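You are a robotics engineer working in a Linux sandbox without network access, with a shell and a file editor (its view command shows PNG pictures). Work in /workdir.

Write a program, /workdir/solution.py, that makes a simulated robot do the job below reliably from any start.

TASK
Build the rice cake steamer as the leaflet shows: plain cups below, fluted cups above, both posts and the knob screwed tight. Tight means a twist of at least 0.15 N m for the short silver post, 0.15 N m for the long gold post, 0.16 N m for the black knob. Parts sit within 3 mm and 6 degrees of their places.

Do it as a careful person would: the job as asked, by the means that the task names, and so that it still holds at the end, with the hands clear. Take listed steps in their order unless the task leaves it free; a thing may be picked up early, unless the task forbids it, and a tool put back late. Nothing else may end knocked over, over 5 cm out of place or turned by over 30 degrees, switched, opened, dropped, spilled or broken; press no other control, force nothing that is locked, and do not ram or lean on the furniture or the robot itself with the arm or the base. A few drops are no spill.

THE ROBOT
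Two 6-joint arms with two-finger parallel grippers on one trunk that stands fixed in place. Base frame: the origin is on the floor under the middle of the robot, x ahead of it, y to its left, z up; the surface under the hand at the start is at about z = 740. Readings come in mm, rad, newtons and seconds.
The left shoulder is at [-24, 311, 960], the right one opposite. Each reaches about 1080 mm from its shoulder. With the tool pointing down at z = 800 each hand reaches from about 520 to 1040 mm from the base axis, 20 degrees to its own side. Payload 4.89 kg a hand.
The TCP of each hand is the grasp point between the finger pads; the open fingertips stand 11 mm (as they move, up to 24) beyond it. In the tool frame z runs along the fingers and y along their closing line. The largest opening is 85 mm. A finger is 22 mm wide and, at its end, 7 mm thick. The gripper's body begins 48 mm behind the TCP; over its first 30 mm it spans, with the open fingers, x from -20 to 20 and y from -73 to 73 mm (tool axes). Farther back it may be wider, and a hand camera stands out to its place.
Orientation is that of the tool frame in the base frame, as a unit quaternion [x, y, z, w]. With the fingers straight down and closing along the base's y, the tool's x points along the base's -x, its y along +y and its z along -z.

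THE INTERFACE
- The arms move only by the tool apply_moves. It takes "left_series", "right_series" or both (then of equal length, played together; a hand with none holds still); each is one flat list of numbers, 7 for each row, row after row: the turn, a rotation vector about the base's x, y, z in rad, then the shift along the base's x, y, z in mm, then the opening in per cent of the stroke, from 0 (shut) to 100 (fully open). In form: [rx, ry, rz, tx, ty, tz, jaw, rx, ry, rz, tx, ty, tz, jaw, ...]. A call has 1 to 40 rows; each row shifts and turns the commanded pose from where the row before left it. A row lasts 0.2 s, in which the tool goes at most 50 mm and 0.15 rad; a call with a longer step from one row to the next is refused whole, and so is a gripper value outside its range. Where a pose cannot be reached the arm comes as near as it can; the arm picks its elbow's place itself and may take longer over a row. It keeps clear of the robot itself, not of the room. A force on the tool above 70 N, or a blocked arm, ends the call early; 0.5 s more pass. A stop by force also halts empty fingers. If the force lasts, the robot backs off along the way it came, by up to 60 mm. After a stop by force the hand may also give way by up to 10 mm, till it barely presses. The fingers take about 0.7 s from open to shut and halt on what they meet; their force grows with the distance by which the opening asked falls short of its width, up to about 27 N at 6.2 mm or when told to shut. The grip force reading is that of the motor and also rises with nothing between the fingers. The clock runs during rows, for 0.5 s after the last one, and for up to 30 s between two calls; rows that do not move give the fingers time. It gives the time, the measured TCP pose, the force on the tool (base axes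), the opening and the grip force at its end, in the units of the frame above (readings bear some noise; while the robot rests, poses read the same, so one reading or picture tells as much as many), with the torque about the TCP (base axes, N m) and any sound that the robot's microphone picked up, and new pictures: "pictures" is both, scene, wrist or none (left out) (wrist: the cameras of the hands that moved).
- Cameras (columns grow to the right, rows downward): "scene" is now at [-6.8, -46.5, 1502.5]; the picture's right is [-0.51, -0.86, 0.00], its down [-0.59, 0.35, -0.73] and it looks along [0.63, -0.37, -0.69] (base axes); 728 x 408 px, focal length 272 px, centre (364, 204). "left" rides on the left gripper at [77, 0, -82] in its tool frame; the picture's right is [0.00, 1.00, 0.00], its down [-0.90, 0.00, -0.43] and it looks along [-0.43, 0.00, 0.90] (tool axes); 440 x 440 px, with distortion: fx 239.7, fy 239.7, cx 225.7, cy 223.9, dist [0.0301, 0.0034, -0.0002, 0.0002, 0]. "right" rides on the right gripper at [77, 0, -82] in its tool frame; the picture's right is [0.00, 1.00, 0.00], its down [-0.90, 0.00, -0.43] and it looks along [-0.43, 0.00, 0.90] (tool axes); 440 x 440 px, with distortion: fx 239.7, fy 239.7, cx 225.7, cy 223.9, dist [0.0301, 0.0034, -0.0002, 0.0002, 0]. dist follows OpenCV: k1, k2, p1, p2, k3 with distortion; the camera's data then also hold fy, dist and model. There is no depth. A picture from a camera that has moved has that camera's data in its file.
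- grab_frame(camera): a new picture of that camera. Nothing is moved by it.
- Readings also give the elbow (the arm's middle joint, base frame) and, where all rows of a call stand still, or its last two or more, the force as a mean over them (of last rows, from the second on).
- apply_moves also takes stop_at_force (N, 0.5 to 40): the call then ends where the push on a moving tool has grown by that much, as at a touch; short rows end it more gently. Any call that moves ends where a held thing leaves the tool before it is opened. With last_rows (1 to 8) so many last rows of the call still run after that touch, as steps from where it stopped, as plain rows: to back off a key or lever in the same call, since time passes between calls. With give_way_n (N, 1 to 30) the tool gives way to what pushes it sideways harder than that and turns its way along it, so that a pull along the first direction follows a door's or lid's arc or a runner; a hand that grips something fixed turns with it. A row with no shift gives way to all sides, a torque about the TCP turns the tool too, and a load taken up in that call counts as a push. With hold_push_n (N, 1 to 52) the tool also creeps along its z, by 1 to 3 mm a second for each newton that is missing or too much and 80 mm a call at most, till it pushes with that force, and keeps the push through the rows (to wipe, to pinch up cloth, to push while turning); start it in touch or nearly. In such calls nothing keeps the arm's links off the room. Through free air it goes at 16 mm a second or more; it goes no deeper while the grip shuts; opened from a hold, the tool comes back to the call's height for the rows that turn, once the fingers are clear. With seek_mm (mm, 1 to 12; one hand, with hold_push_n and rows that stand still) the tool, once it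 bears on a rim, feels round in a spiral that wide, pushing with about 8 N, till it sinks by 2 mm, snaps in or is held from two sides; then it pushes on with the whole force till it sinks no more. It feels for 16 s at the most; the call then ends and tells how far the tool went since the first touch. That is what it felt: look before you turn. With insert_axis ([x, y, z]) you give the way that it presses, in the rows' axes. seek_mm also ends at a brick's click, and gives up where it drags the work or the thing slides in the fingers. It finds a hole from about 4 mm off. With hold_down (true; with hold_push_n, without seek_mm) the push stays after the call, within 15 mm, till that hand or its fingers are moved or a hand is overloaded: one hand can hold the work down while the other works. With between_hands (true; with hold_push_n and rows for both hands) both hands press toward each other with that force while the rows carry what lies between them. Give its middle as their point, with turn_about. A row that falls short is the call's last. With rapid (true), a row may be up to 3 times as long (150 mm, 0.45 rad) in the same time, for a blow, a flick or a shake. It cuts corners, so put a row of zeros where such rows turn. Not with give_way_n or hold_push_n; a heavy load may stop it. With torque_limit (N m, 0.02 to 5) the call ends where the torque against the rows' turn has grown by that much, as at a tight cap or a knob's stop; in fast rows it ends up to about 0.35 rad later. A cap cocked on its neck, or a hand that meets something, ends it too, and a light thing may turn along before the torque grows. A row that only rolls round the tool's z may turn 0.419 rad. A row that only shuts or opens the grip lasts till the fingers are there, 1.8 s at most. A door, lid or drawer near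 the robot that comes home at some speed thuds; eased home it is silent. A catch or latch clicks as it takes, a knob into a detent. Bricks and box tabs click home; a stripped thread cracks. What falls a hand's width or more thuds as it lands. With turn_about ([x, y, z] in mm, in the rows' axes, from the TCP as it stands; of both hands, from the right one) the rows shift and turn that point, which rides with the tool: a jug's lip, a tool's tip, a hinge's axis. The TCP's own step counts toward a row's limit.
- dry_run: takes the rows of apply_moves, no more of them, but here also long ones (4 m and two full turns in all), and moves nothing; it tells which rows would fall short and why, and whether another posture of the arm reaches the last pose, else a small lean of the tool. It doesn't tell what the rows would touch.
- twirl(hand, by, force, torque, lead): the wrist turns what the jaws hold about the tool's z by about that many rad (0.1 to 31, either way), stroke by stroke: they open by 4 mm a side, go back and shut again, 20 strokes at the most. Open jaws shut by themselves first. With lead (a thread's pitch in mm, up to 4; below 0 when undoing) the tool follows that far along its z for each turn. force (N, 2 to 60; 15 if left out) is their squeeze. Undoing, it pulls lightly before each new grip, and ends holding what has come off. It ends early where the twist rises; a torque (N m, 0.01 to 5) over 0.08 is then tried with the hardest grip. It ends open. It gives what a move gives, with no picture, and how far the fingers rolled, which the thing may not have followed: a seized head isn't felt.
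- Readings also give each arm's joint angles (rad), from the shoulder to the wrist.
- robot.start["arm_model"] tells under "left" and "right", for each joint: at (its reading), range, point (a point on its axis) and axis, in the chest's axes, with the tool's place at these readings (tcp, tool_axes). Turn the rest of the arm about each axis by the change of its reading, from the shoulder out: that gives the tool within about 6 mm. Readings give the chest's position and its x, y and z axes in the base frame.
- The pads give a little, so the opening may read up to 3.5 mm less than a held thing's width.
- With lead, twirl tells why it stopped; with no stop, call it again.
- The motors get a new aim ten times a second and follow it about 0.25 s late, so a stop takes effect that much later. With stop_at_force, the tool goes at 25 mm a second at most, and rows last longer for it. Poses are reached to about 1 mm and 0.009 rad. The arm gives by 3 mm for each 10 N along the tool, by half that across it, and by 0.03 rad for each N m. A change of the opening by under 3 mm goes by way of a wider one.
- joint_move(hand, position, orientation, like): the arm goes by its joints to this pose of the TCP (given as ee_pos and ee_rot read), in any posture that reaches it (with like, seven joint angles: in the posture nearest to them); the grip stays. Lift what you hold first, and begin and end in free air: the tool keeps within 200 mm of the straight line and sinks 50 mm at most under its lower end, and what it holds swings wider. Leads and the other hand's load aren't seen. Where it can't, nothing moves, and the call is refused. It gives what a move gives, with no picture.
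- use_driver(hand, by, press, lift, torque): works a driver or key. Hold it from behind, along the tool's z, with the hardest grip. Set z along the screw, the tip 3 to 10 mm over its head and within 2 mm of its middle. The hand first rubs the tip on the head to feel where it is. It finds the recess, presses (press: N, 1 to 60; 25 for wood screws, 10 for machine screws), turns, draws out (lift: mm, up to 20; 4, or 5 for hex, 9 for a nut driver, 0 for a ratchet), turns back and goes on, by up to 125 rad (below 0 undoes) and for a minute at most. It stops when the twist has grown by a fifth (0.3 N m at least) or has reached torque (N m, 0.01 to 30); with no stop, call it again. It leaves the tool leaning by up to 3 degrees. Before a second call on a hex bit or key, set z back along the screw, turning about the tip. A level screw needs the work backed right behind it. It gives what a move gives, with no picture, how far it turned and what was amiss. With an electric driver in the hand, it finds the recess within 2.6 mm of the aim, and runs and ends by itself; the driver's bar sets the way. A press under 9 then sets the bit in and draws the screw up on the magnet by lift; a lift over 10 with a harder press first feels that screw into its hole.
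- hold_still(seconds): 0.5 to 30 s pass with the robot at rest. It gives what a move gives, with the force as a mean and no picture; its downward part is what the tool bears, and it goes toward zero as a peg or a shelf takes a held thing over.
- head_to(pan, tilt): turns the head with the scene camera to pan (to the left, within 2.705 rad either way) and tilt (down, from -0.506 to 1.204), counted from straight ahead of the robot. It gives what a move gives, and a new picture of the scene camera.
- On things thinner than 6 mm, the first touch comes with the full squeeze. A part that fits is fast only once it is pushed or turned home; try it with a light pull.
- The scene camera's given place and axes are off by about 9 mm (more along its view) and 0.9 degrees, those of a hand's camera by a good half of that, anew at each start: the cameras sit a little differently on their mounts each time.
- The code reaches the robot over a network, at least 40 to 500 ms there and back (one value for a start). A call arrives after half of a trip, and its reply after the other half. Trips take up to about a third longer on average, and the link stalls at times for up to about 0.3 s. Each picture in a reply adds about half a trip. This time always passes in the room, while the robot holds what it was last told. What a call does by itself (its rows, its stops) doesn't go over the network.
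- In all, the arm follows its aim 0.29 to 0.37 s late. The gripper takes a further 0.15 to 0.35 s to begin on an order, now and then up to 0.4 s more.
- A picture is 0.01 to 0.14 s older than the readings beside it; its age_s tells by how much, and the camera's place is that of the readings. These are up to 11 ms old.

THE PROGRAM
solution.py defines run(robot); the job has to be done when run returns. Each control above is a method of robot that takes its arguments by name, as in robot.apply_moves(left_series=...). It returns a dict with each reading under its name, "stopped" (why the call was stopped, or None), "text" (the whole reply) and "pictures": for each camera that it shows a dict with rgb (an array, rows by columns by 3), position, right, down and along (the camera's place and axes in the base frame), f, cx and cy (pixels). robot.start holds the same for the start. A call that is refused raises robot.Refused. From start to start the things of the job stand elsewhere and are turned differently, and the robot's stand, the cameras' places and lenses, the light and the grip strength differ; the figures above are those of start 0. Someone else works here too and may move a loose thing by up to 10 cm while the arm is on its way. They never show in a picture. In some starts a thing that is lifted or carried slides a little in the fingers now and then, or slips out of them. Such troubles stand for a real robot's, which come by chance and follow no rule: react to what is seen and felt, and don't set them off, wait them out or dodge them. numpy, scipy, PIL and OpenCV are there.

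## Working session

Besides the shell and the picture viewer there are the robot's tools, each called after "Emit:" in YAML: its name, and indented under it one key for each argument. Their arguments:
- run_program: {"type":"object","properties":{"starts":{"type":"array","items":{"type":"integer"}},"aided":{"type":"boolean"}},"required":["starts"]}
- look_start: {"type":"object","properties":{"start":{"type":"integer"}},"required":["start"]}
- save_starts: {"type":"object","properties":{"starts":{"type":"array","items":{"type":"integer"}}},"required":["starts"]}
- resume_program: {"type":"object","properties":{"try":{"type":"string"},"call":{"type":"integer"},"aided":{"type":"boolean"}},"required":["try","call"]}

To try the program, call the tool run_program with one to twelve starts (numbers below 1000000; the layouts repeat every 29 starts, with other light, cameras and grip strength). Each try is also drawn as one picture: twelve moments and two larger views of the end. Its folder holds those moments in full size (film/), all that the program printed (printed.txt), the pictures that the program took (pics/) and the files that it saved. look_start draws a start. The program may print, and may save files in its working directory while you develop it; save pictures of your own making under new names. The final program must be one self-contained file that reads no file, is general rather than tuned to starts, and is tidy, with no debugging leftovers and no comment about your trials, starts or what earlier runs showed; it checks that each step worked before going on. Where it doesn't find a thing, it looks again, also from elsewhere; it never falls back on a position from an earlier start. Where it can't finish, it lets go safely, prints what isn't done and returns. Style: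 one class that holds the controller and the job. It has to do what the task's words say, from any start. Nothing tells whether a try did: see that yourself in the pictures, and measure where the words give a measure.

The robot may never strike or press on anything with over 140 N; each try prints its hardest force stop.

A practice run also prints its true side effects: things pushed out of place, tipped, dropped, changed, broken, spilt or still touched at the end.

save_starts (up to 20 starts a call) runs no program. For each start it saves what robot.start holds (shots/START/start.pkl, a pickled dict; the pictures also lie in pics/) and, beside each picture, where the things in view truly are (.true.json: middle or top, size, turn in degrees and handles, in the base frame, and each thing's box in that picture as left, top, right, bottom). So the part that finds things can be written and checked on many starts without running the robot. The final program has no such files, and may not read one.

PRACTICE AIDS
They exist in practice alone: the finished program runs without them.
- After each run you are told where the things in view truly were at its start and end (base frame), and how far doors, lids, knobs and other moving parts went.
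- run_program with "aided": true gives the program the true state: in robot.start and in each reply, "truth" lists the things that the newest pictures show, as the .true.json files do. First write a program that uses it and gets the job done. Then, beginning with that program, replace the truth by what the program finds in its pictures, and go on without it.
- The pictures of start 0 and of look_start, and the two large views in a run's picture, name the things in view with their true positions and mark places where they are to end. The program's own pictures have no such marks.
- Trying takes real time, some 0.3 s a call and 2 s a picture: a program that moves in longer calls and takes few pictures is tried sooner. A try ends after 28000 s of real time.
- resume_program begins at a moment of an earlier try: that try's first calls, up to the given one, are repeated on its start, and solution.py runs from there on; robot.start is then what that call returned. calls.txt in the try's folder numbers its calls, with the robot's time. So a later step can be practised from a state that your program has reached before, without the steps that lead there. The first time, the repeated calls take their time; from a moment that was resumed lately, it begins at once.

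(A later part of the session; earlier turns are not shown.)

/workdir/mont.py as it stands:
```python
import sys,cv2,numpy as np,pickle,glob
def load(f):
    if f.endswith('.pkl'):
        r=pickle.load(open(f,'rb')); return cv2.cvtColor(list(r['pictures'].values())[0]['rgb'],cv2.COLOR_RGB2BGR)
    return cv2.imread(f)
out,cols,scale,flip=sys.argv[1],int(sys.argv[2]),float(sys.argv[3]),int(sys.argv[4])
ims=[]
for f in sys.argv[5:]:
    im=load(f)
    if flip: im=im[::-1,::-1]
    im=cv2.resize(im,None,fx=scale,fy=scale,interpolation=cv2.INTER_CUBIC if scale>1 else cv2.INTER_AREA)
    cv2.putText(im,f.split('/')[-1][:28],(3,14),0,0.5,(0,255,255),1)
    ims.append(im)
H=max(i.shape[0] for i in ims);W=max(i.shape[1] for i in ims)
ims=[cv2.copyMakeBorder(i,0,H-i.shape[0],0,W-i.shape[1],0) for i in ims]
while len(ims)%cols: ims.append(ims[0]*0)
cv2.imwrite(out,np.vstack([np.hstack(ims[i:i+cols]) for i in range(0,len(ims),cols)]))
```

View /workdir/pics/a.png

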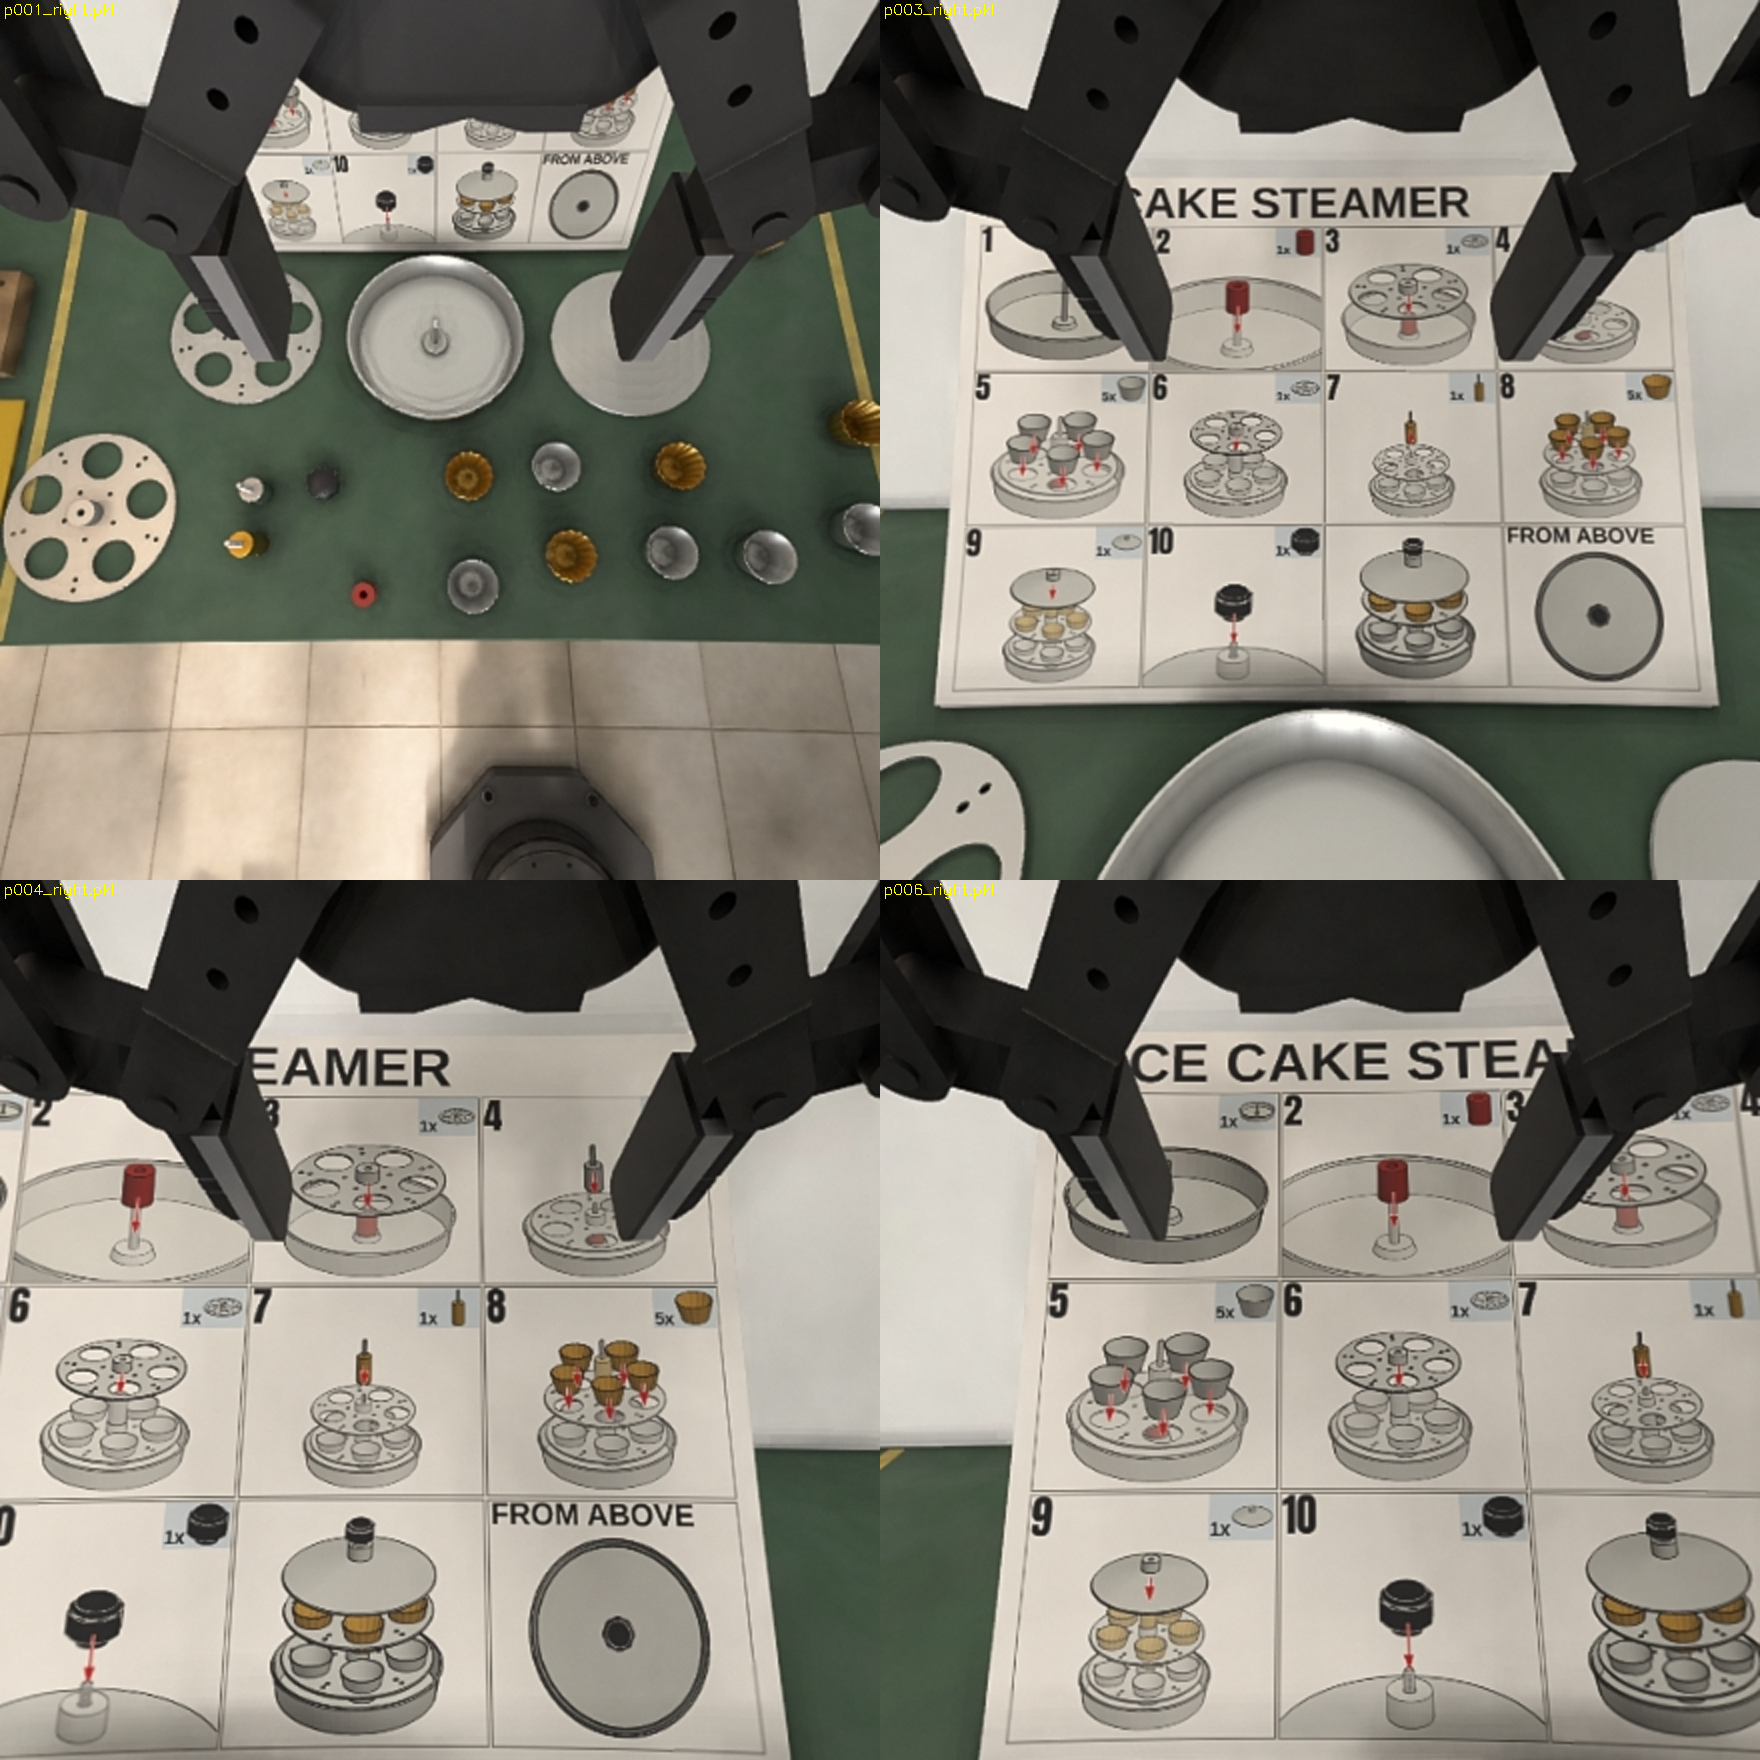

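View /workdir/pics/b.png

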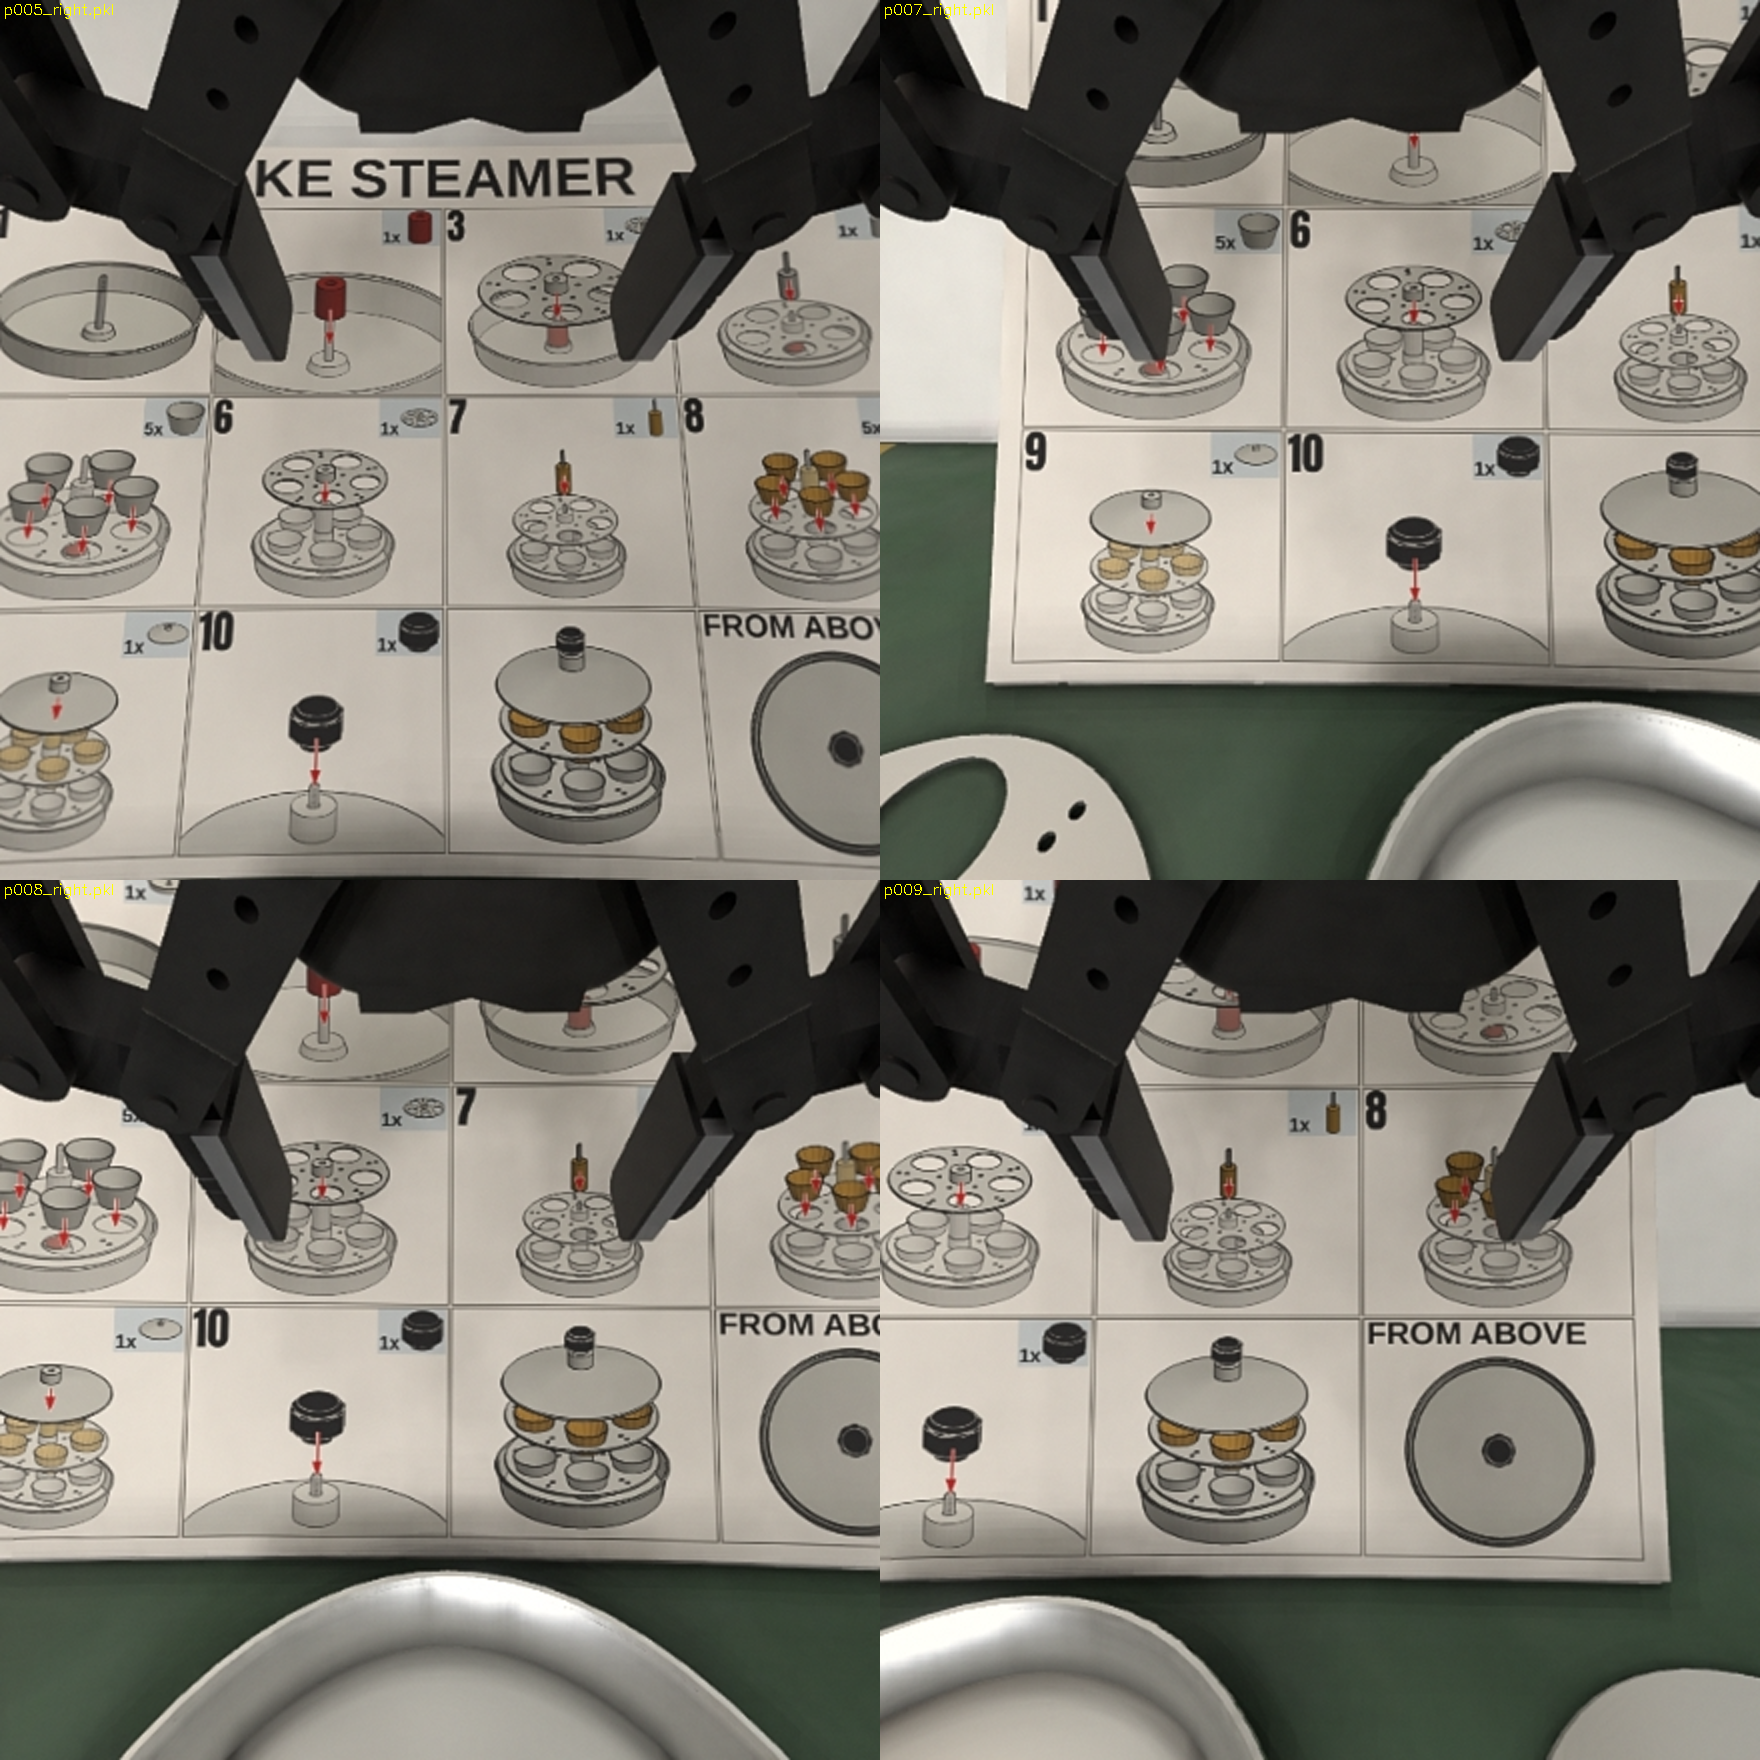

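View /workdir/pics/c.png

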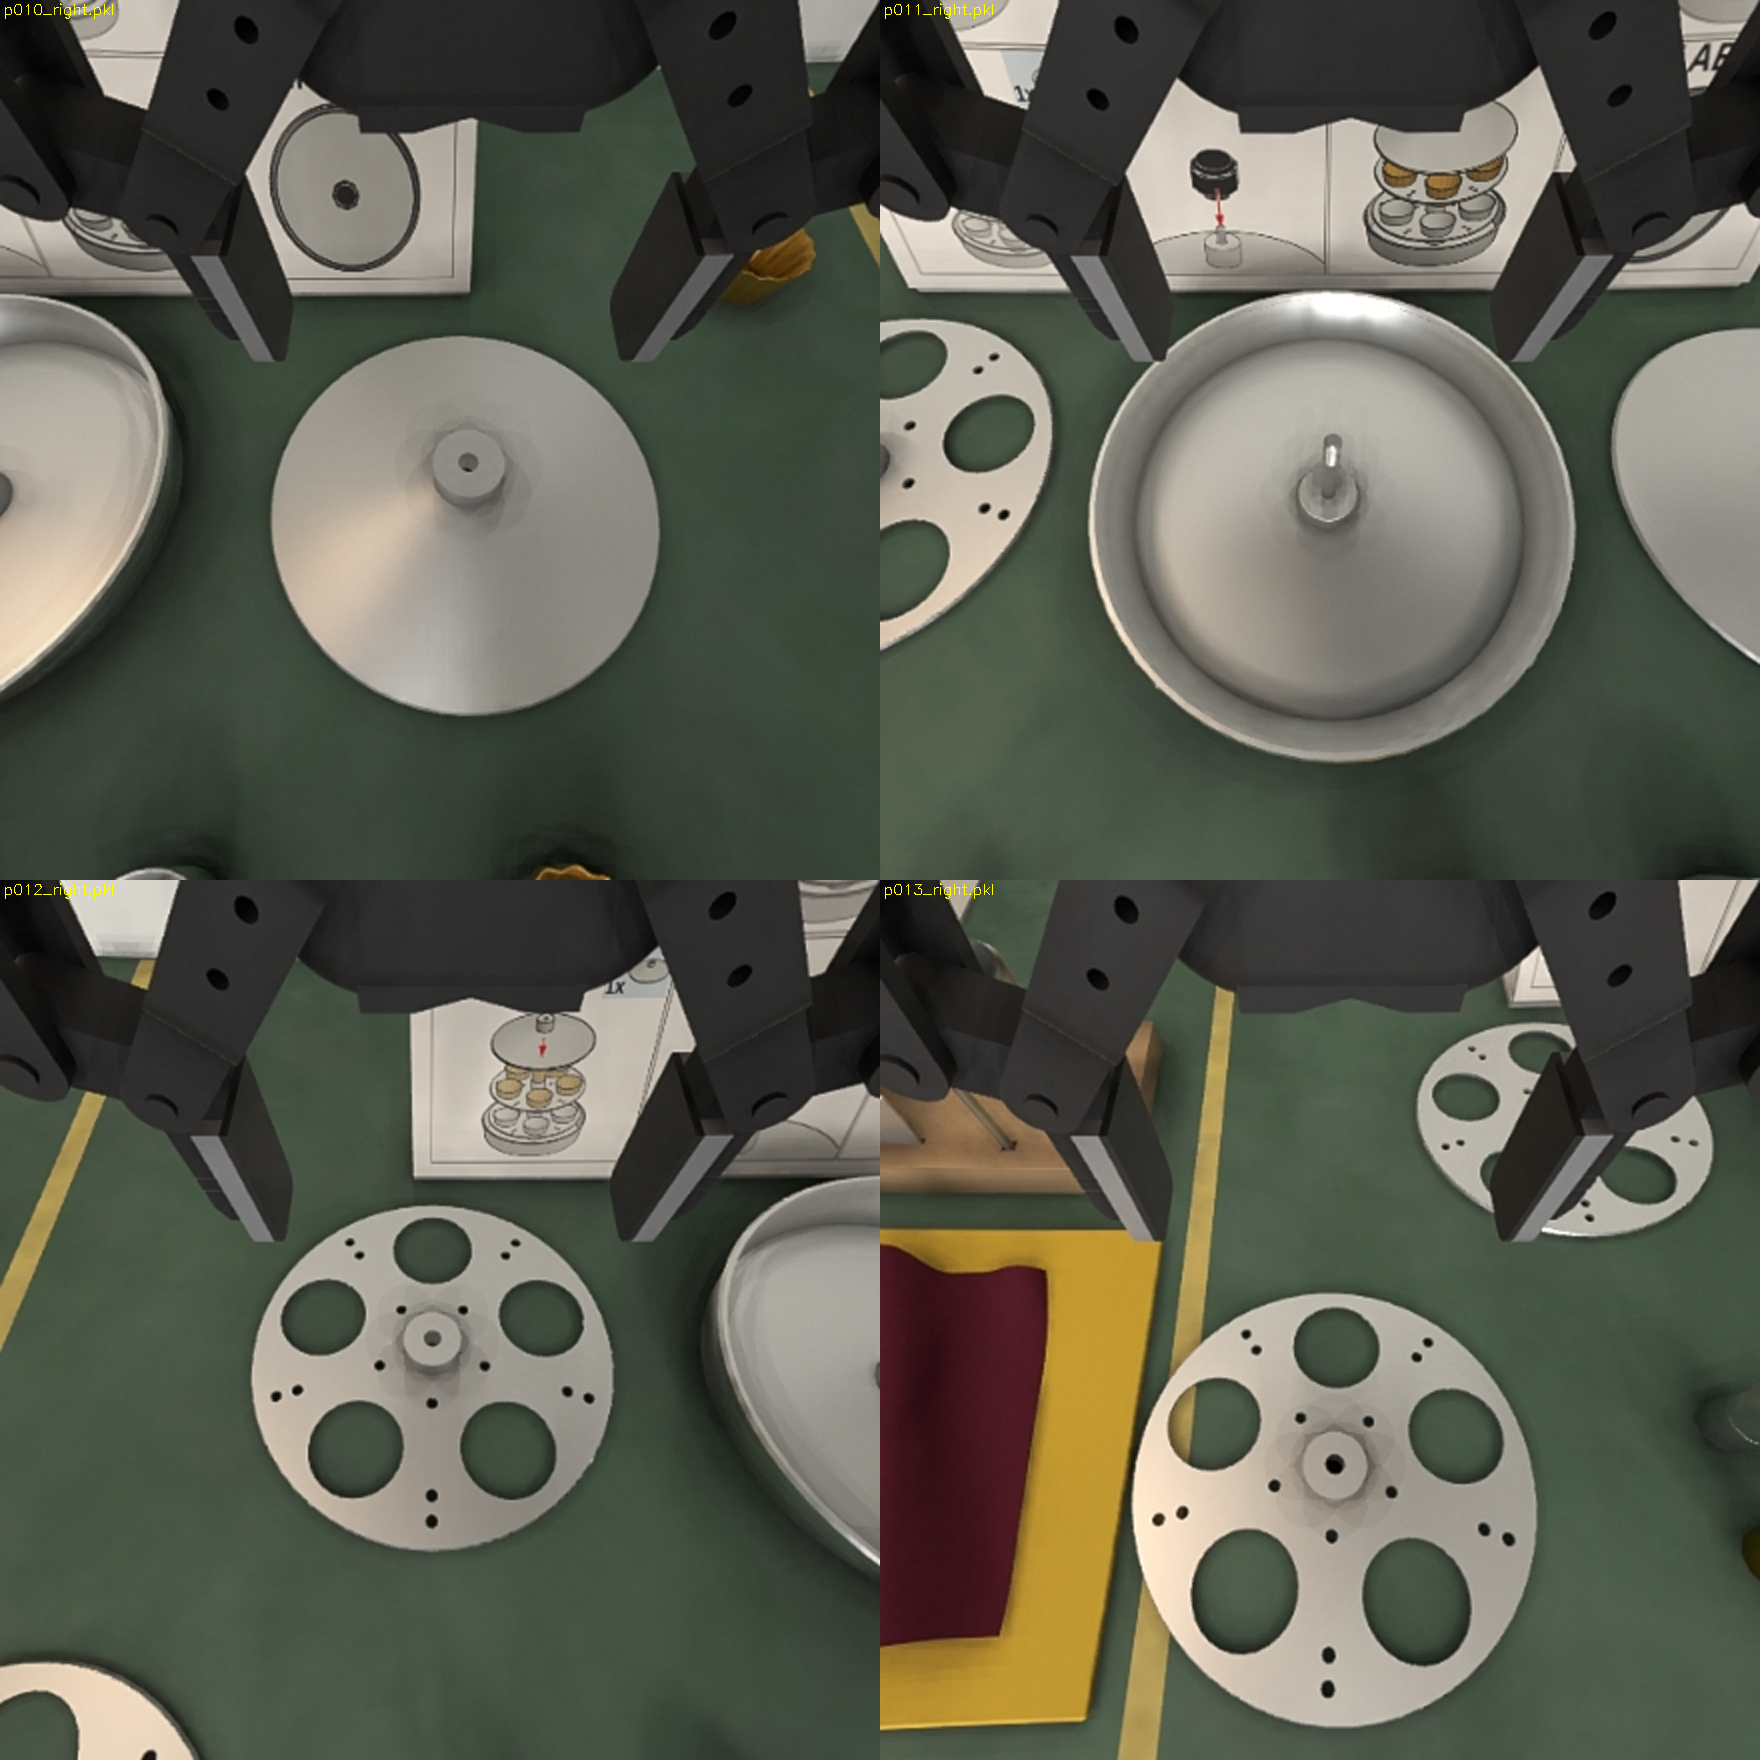

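```bash
cd /workdir; R=runs/004_start0; python3 mont.py pics/c.png 2 2 1 $R/p014* $R/p015*; python3 - <<'E'
import pickle,glob
for f in sorted(glob.glob('/workdir/runs/004_start0/p0*.pkl'))[13:15]:
    r=pickle.load(open(f,'rb'))
    print(r.keys()); print(r['text']); print([ (t['name'],t['centre'],t['size']) for t in r['truth']])
E
```

```text
dict_keys(['stopped', 'text', 'taken', 'truth', 'pictures', 'last'])
taken
[('steamer water pan', [783.0, -477.0, 770.0], [174.0, 174.0, 61.0]), ('red spacer', [653.0, -255.0, 752.0], [20.0, 20.0, 24.0]), ('five-hole plate', [933.0, -346.0, 748.0], [156.0, 156.0, 16.0]), ('plain silver cup', [589.0, -329.0, 753.0], [45.0, 45.0, 26.0]), ('plain silver cup', [483.0, -476.0, 753.0], [45.0, 45.0, 26.0]), ('plain silver cup', [608.0, -462.0, 753.0], [45.0, 45.0, 26.0]), ('plain silver cup', [421.0, -534.0, 753.0], [45.0, 45.0, 26.0]), ('five-hole plate', [892.0, -121.0, 748.0], [156.0, 156.0, 16.0]), ('fluted gold cup', [660.0, -398.0, 753.0], [45.0, 45.0, 26.0]), ('fluted gold cup', [545.0, -410.0, 753.0], [45.0, 45.0, 26.0]), ('fluted gold cup', [526.0, -544.0, 753.0], [45.0, 45.0, 26.0]), ('cone drip cover', [640.0, -623.0, 759.0], [164.0, 164.0, 38.0]), ('short silver post', [791.0, -247.0, 771.0], [22.0, 22.0, 63.0]), ('long gold post', [758.0, -212.0, 776.0], [22.0, 22.0, 72.0]), ('black knob', [754.0, -296.0, 752.0], [32.0, 30.0, 24.0]), ('carrying handle', [1110.0, -177.0, 778.0], [15.0, 85.0, 68.0])]
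dict_keys(['stopped', 'text', 'taken', 'truth', 'pictures', 'last'])
taken
[('steamer water pan', [783.0, -477.0, 770.0], [174.0, 174.0, 61.0]), ('red spacer', [653.0, -255.0, 752.0], [20.0, 20.0, 24.0]), ('five-hole plate', [933.0, -346.0, 748.0], [156.0, 156.0, 16.0]), ('plain silver cup', [589.0, -329.0, 753.0], [45.0, 45.0, 26.0]), ('plain silver cup', [483.0, -476.0, 753.0], [45.0, 45.0, 26.0]), ('plain silver cup', [608.0, -462.0, 753.0], [45.0, 45.0, 26.0]), ('plain silver cup', [421.0, -534.0, 753.0], [45.0, 45.0, 26.0]), ('five-hole plate', [892.0, -121.0, 748.0], [156.0, 156.0, 16.0]), ('fluted gold cup', [660.0, -398.0, 753.0], [45.0, 45.0, 26.0]), ('fluted gold cup', [545.0, -410.0, 753.0], [45.0, 45.0, 26.0]), ('fluted gold cup', [526.0, -544.0, 753.0], [45.0, 45.0, 26.0]), ('cone drip cover', [640.0, -623.0, 759.0], [164.0, 164.0, 38.0]), ('short silver post', [791.0, -247.0, 771.0], [22.0, 22.0, 63.0]), ('long gold post', [758.0, -212.0, 776.0], [22.0, 22.0, 72.0]), ('black knob', [754.0, -296.0, 752.0], [32.0, 30.0, 24.0]), ('leaflet', [928.0, -623.0, 873.0], [420.0, 193.0, 265.0])]
```

View /workdir/pics/c.png

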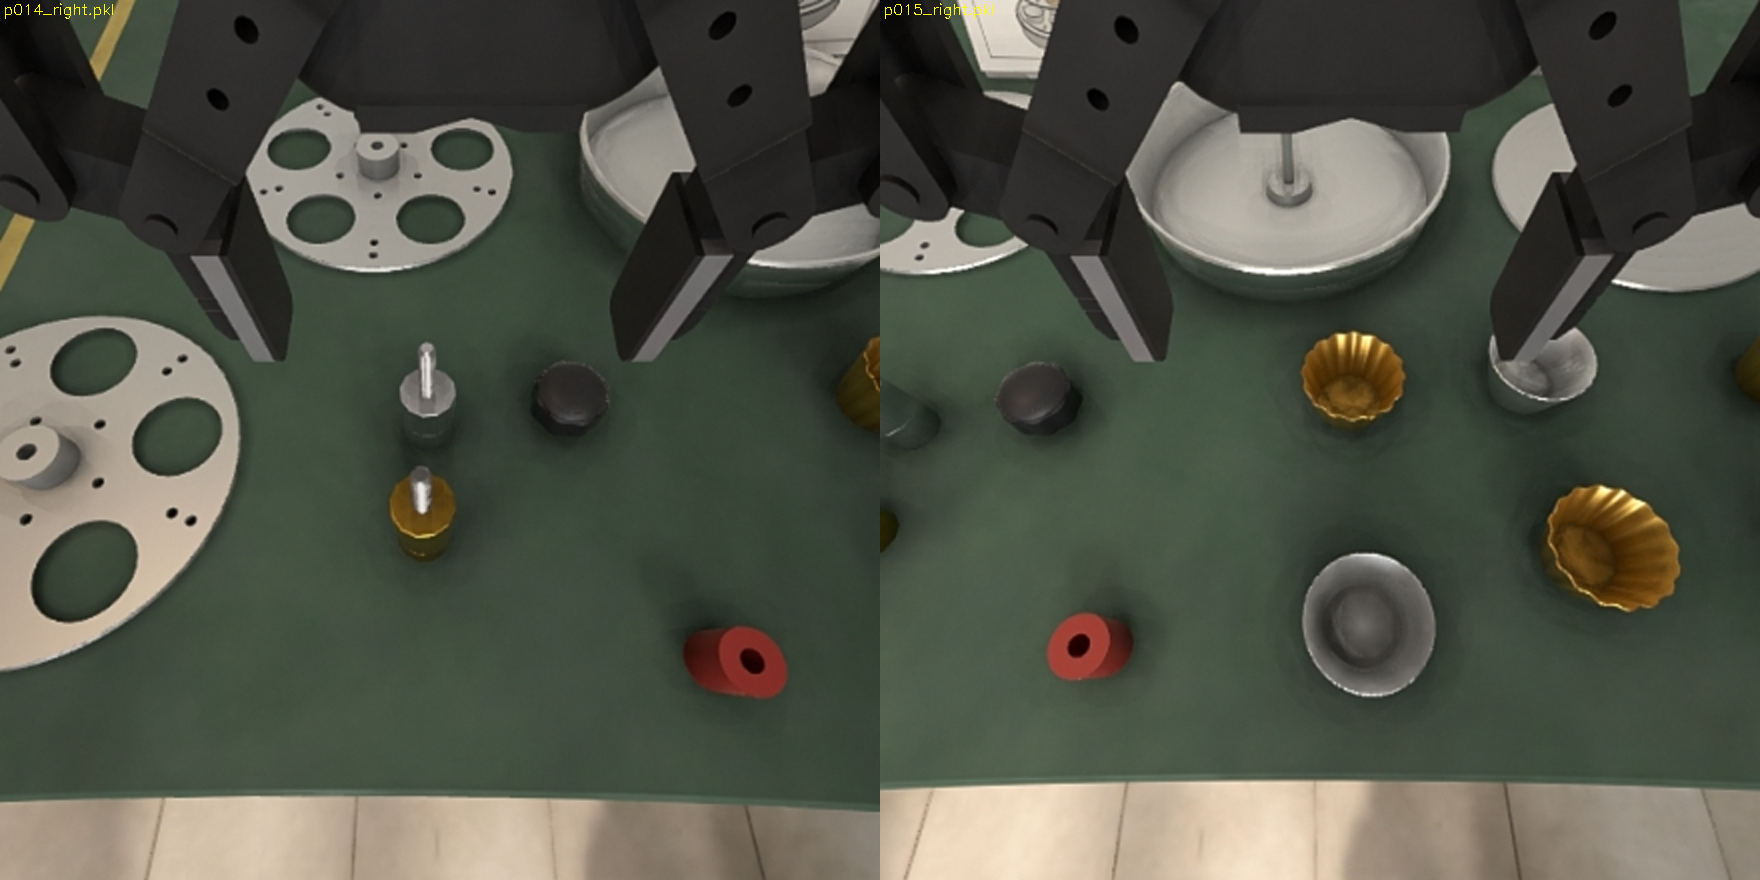

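```bash
cd /workdir; cat > base.py <<'E'
import numpy as np, cv2, pickle
from scipy.spatial.transform import Rotation as Rot

def down(yaw=0.0, pitch=0.0):
    """tool down; yaw = heading the camera looks towards; pitch>0 tips the fingers forward"""
    return Rot.from_euler('z', yaw) * Rot.from_euler('y', -pitch) * Rot.from_quat([0, 1, 0, 0])
def uv(u,v,z): return np.array([(u+v)/2**.5,(v-u)/2**.5,z])
class B:
    def __init__(s, robot):
        s.r = robot; s.last = robot.start
        s.pos = {h: np.array(s.last[h + '_ee_pos'], float) for h in ('left', 'right')}
        s.rot = {h: Rot.from_quat(s.last[h + '_ee_rot']) for h in ('left', 'right')}
        s.jaw = {h: 100.0 for h in ('left', 'right')}
        s.n = 0
    def sync(s, h):
        s.pos[h] = np.array(s.last[h + '_ee_pos'], float); s.rot[h] = Rot.from_quat(s.last[h + '_ee_rot'])
    def rows(s, h, pos, rot, jaw, step, astep=0.14, ease=True):
        d = np.array(pos, float) - s.pos[h]; rv = (rot * s.rot[h].inv()).as_rotvec()
        n = max(1, int(np.ceil((1.571 if ease else 1)*max(np.linalg.norm(d) / step, np.linalg.norm(rv) / astep))))
        if ease: n=max(n,2)
        w = np.diff((1-np.cos(np.linspace(0,np.pi,n+1)))/2) if ease else np.ones(n)/n
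        return [[*(rv * k), *(d * k), jaw] for k in w]
    def go(s, h, pos=None, rot=None, jaw=None, step=45, hold=1, ease=True, sync=False, **kw):
        pos = s.pos[h] if pos is None else np.array(pos, float)
        rot = s.rot[h] if rot is None else rot
        if sync: s.sync(h)
        if jaw is not None: s.jaw[h] = jaw
        d=pos-s.pos[h]
        rows = s.rows(h, pos, rot, s.jaw[h], step, ease=ease) + [[0]*6+[s.jaw[h]]]*hold
        for i in range(0, len(rows), 40):
            s.last = s.r.apply_moves(**{h + '_series': [float(v) for r in rows[i:i+40] for v in r]}, **kw)
            if s.last['stopped']: break
        s.pos[h], s.rot[h] = pos, rot
        err = np.array(s.last[h + '_ee_pos']) - pos
        re=(Rot.from_quat(s.last[h + '_ee_rot'])*rot.inv()).as_rotvec()
        print('go',d.round(1),len(rows),s.last['stopped'],'err', err.round(1),(re*1000).round(0),'F',s.last[h+'_wrist_force'],'T',s.last[h+'_wrist_torque'],'w',s.last[h+'_width'],s.last[h+'_gripper_force'])
        if s.last['stopped'] or np.linalg.norm(err) > 8: s.sync(h)
        return s.last
    def pic(s, cam, name=None):
        r = s.r.grab_frame(camera=cam)
        s.n += 1
        r = dict(r); r['last'] = {k: v for k, v in s.last.items() if k != 'pictures'}
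        pickle.dump(r, open(f'p{s.n:03d}_{name or cam}.pkl', 'wb'))
        return r['pictures'][cam]
    def camgo(s, h, cam, yaw, pitch, **kw):
        R = down(yaw, pitch)
        return s.go(h, np.array(cam, float) - R.apply([77, 0, -82]), R, **kw)
    def look(s,h,target,dist,yaw,pitch,aim=0.25,**kw):
        R = down(yaw, pitch)
        d=R.apply([-np.sin(aim),0,np.cos(aim)])
        s.camgo(h,np.array(target)-d*dist,yaw,pitch,**kw)
        return s.pic(h)
E
cat base.py > solution.py; cat >> solution.py <<'E'
def run(robot):
    b=B(robot); Y=-np.pi/4; h='right'
    b.go('left',[500,250,1050])
    P=np.array([892,-121,742.])
    for yaw,pitch,dist in ((0,0,200),(1.0,0,200),(-1.5,0,200),(-2.6,0,220),(0,-.3,300),(0,0.6,230),(0,0.0,170)):
        b.look(h,P,dist,Y+yaw,pitch)
    print(b.last['text'])
    b.go(h,b.pos[h]+[0,0,60])
    for P,d in (([783,-477,770],220),([640,-623,760],220)):
      for yaw,pitch,dist in ((0,0,d),(0,0.75,d),(1.2,0.3,d),(-1.2,0.3,d)):
        b.look(h,P,dist,Y+yaw,pitch)
    for P in ([775,-245,770],[653,-255,752],[570,-370,752]):
      for yaw,pitch,dist in ((0,0.0,170),(0,0.85,190),(0.9,0.85,190)):
        b.look(h,P,dist,Y+yaw,pitch)
    b.go(h,[600,-250,1000],down(0))
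    for d in ([1,0,0],[1,0,0],[-1,0,0],[0,.5,0],[0,.5,0],[0,-.5,0],[0,0,-.3],[0,0,-.3],[0,0,5],[0,0,0],[0,0,0]):
        b.go(h,b.pos[h]+d,ease=False,hold=0)
    b.go('left',[600,60,960],down(-np.pi/2,1.2)); b.pic('left')
    b.go(h,jaw=25,hold=5); b.pic('left'); b.pic(h)
    b.go(h,rot=down(-np.pi/2)); b.pic('left')
    b.go(h,jaw=55,hold=5); b.pic('left'); b.pic(h)
    b.go(h,jaw=0,hold=5); b.pic('left'); b.pic(h)
E
```

```text
(no output)
```

Emit:
run_program:
  starts: [0]
  aided: true

```text
start 0: the program ran to its end; ended at 128 s after 75 calls; force stops 0; side effects: none; picture: runs/005_start0/film.png
truly, at the start (base frame, mm): steamer water pan middle [783.0, -477.0, 770.0], turned -135.0 degrees; red spacer middle [653.0, -255.0, 752.0], turned 28.0 degrees; five-hole plate middle [933.0, -346.0, 748.0], turned -135.0 degrees; plain silver cup middle [589.0, -329.0, 753.0], turned -47.0 degrees; plain silver cup middle [375.0, -615.0, 753.0], turned 169.0 degrees; plain silver cup middle [483.0, -476.0, 753.0], turned -177.0 degrees; plain silver cup middle [608.0, -462.0, 753.0], turned 49.0 degrees; plain silver cup middle [421.0, -534.0, 753.0], turned 162.0 degrees; five-hole plate middle [892.0, -121.0, 748.0], turned 150.0 degrees; fluted gold cup middle [660.0, -398.0, 753.0], turned 41.0 degrees; fluted gold cup middle [545.0, -410.0, 753.0], turned 20.0 degrees; fluted gold cup middle [526.0, -544.0, 753.0], turned -140.0 degrees; fluted gold cup middle [432.0, -697.0, 753.0], turned 86.0 degrees; fluted gold cup middle [619.0, -809.0, 753.0], turned -21.0 degrees; cone drip cover middle [640.0, -623.0, 759.0], turned 128.0 degrees; short silver post middle [791.0, -247.0, 771.0], turned -24.0 degrees
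truly, at the end (base frame, mm): steamer water pan middle [783.0, -477.0, 770.0], turned -135.0 degrees; red spacer middle [653.0, -255.0, 752.0], turned 28.0 degrees; five-hole plate middle [933.0, -346.0, 748.0], turned -135.0 degrees; plain silver cup middle [589.0, -329.0, 753.0], turned -47.0 degrees; plain silver cup middle [375.0, -615.0, 753.0], turned 169.0 degrees; plain silver cup middle [483.0, -476.0, 753.0], turned -177.0 degrees; plain silver cup middle [608.0, -462.0, 753.0], turned 49.0 degrees; plain silver cup middle [421.0, -534.0, 753.0], turned 162.0 degrees; five-hole plate middle [892.0, -121.0, 748.0], turned 150.0 degrees; fluted gold cup middle [660.0, -398.0, 753.0], turned 41.0 degrees; fluted gold cup middle [545.0, -410.0, 753.0], turned 20.0 degrees; fluted gold cup middle [526.0, -544.0, 753.0], turned -140.0 degrees; fluted gold cup middle [432.0, -697.0, 753.0], turned 86.0 degrees; fluted gold cup middle [619.0, -809.0, 753.0], turned -21.0 degrees; cone drip cover middle [640.0, -623.0, 759.0], turned 128.0 degrees; short silver post middle [791.0, -247.0, 771.0], turned -24.0 degrees
0.04, 0.0] w 85.1 0.0
go [-64.9  64.9   7.2] 11 None err [-0.1  0.3  0.4] [-3. -1.  0.] F [0.1, -0.1, 0.3] T [0.01, 0.01, 0.0] w 85.1 0.1
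go [-16.3 -46.7  -0. ] 12 None err [-0.3 -0.6  0.1] [-4. -8. -2.] F [-0.8, -0.2, 0.6] T [0.02, 0.04, 0.0] w 85.1 0.1
go [  -1.8 -133.2   -7.2] 15 None err [ 0.4 -0.5 -0.5] [-6. -4.  4.] F [0.1, -0.3, -1.0] T [-0.04, 0.01, -0.04] w 85.1 0.1
go [-64.9  64.9   7.2] 11 None err [0.5 1.1 1.1] [-6. -1. -4.] F [-0.1, 0.1, -0.1] T [-0.01, -0.02, 0.02] w 85.1 0.0
go [-16.3 -46.7  -0. ] 12 None err [0.1 0.6 0.2] [-2.  1.  1.] F [0.7, -0.1, -0.3] T [0.02, 0.06, 0.04] w 85.1 0.1
go [ 86.5 126.5 158.1] 11 None err [-1.1 -1.2 -0.8] [-4. -2. -2.] F [0.6, 0.3, -0.2] T [-0.01, 0.02, -0.01] w 85.1 0.0
go [1. 0. 0.] 1 None err [-0.7 -0.7 -1.7] [-4. -2. -2.] F [0.2, 0.0, 0.0] T [0.02, -0.02, -0.04] w 85.1 0.0
go [1. 0. 0.] 1 None err [-0.1 -0.5 -1.6] [-4. -2. -2.] F [-0.4, -1.3, 0.3] T [-0.01, 0.01, 0.0] w 85.1 0.1
go [-1.  0.  0.] 1 None err [ 0.  -0.1 -0.7] [-4. -2. -2.] F [-0.8, 0.9, 0.1] T [-0.02, -0.01, -0.02] w 85.1 0.1
go [0.  0.5 0. ] 1 None err [ 0.  -0.6 -0.6] [-4. -2. -2.] F [-0.2, -0.3, 0.0] T [-0.01, -0.02, 0.04] w 85.1 0.0
go [0.  0.5 0. ] 1 None err [ 0.2 -1.1  0.4] [-4. -2. -2.] F [-0.3, -0.3, 0.6] T [0.0, 0.01, 0.0] w 85.1 0.1
go [ 0.  -0.5  0. ] 1 None err [ 0.2 -0.6  0.5] [-4. -2. -2.] F [-0.1, -0.8, 1.3] T [0.01, 0.0, 0.02] w 85.1 0.1
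go [ 0.   0.  -0.3] 1 None err [ 0.1 -0.7 -0.3] [-4. -2. -2.] F [-0.5, -0.1, -0.1] T [0.05, 0.02, -0.02] w 85.1 0.2
go [ 0.   0.  -0.3] 1 None err [ 0.  -0.7 -0. ] [-4. -2. -2.] F [-0.2, -0.1, -0.4] T [-0.01, -0.02, 0.04] w 85.1 0.0
go [0. 0. 5.] 1 None err [ 0.  -0.5 -0.9] [-4. -2. -2.] F [0.5, 0.2, 0.1] T [-0.02, -0.02, 0.0] w 85.1 0.1
go [0. 0. 0.] 1 None err [ 0.  -0.6 -0. ] [-4. -2. -2.] F [-0.4, -0.1, 0.1] T [-0.02, -0.02, -0.01] w 85.1 0.1
go [0. 0. 0.] 1 None err [ 0.  -0.6 -0.1] [-4. -2. -2.] F [-0.4, 0.2, 0.1] T [0.02, 0.0, 0.0] w 85.1 0.1
go [ 100. -190.  -90.] 23 None err [-0.3  0.4  1. ] [-1. -3.  4.] F [0.2, -0.6, 0.4] T [-0.01, 0.01, -0.03] w 85.5 0.1
go [0. 0. 0.] 7 None err [ 0.  -0.6 -0.1] [-4. -2. -2.] F [-0.3, 0.0, 0.7] T [0.01, -0.04, 0.03] w 21.0 0.1
go [0. 0. 0.] 19 None err [-0.1 -0.4  0.1] [-3.  3.  1.] F [0.2, -0.3, 0.4] T [0.0, -0.03, -0.01] w 21.0 0.1
go [0. 0. 0.] 7 None err [-0.1 -0.4  0.1] [-1.  4.  3.] F [-0.3, 0.6, -0.3] T [0.01, -0.01, -0.01] w 47.2 0.0
go [0. 0. 0.] 7 None err [-0.1 -0.4  0.1] [-1.  4.  3.] F [0.1, 0.2, 0.5] T [0.0, 0.02, 0.01] w 0.2 21.8
```

```bash
cd /workdir; R=runs/005_start0; grep ^go $R/printed.txt | head -22 | cut -c1-75; ls $R/*.pkl | wc -l; python3 mont.py pics/c.png 4 1 0 $R/p02[5-9]* $R/p03*; python3 mont.py pics/a.png 3 1.5 1 $R/p009* $R/p013* $R/p017* $R/p018* $R/p020* $R/p023*
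```

```text
go [ 30.2 315.8  54.1] 13 None err [-0.4  0.   0.2] [0. 0. 0.] F [0.0, 1.1,
go [ 498.4  401.6 -155.6] 24 None err [-0.5  1.7  0.6] [-2.  1. -0.] F [0.0
go [ 7.4 25.3  0. ] 13 None err [ 0.   0.4 -0.3] [ 0. -2.  4.] F [-0.2, 0.6
go [-44.9 -26.6   0. ] 30 None err [-0.1  0.1 -0.5] [ 4.  2. -2.] F [-0.6, 
go [-3.9 26.2 19.4] 14 None err [  1.1 -12.7  -8.9] [  4.  -0. 513.] F [0.2
go [ 66.3 -38.2  76.2] 25 None err [-23.1  12.3 -25.2] [-113.   29. -697.] 
go [-66.9  77.7 -45.7] 14 None err [ 0.2 -0.8 -0.8] [-3.  3. -2.] F [-0.2, 
go [ 69.2 -69.2 -44.9] 8 None err [-0.7  1.  -2.4] [-2.  1. -0.] F [-0.4, -
go [ 0.  0. 60.] 4 None err [ 0.8 -1.8 -0.5] [-2.  1. -0.] F [-0.4, 1.5, -0
go [-117.7 -347.3   16.4] 14 None err [0.6 0.1 0.2] [-2.  1. -0.] F [-0.3, 
go [-67.5  67.5 -19.8] 10 None err [-1.2  0.2  0.5] [-2. -4. -5.] F [-0.3, 
go [ 35.8 -58.5  20.6] 16 None err [-0.3 -0.6  0.2] [-1. -2.  1.] F [0.5, 0
go [22.7 22.7  0. ] 28 None err [ 0.1 -0.5 -0.3] [2. 3. 1.] F [0.0, -0.4, 0
go [-134.  -177.7  -10.8] 15 None err [ 1.2 -0.4 -0.5] [-1. -2. -2.] F [-0.
go [-67.5  67.5 -19.8] 10 None err [-1.6  0.2  1.2] [-6. -1.  3.] F [-0.8, 
go [ 35.8 -58.5  20.6] 16 None err [-1.1  0.7 -0.1] [ 4. -7.  1.] F [0.2, -
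go [22.7 22.7  0. ] 28 None err [-0.1 -0.5  0.2] [-0. -1. -0.] F [0.9, -0.7
go [152.8 337.6 -39.3] 15 None err [0.6 0.1 0.1] [-3. -1. -2.] F [0.7, 1.2,
go [-64.9  64.9   7.2] 11 None err [ 1.4 -0.3  0.9] [2. 0. 5.] F [0.0, -0.6
go [-16.3 -46.7  -0. ] 12 None err [ 0.5 -1.3  0.9] [-2. -0.  1.] F [0.2, -
go [-40.8 -28.2 -25.2] 15 None err [ 0.5 -0.6 -0.1] [ 1. -3. -0.] F [0.3, 0
go [-64.9  64.9   7.2] 11 None err [-0.1  0.3  0.4] [-3. -1.  0.] F [0.1, -
32
```

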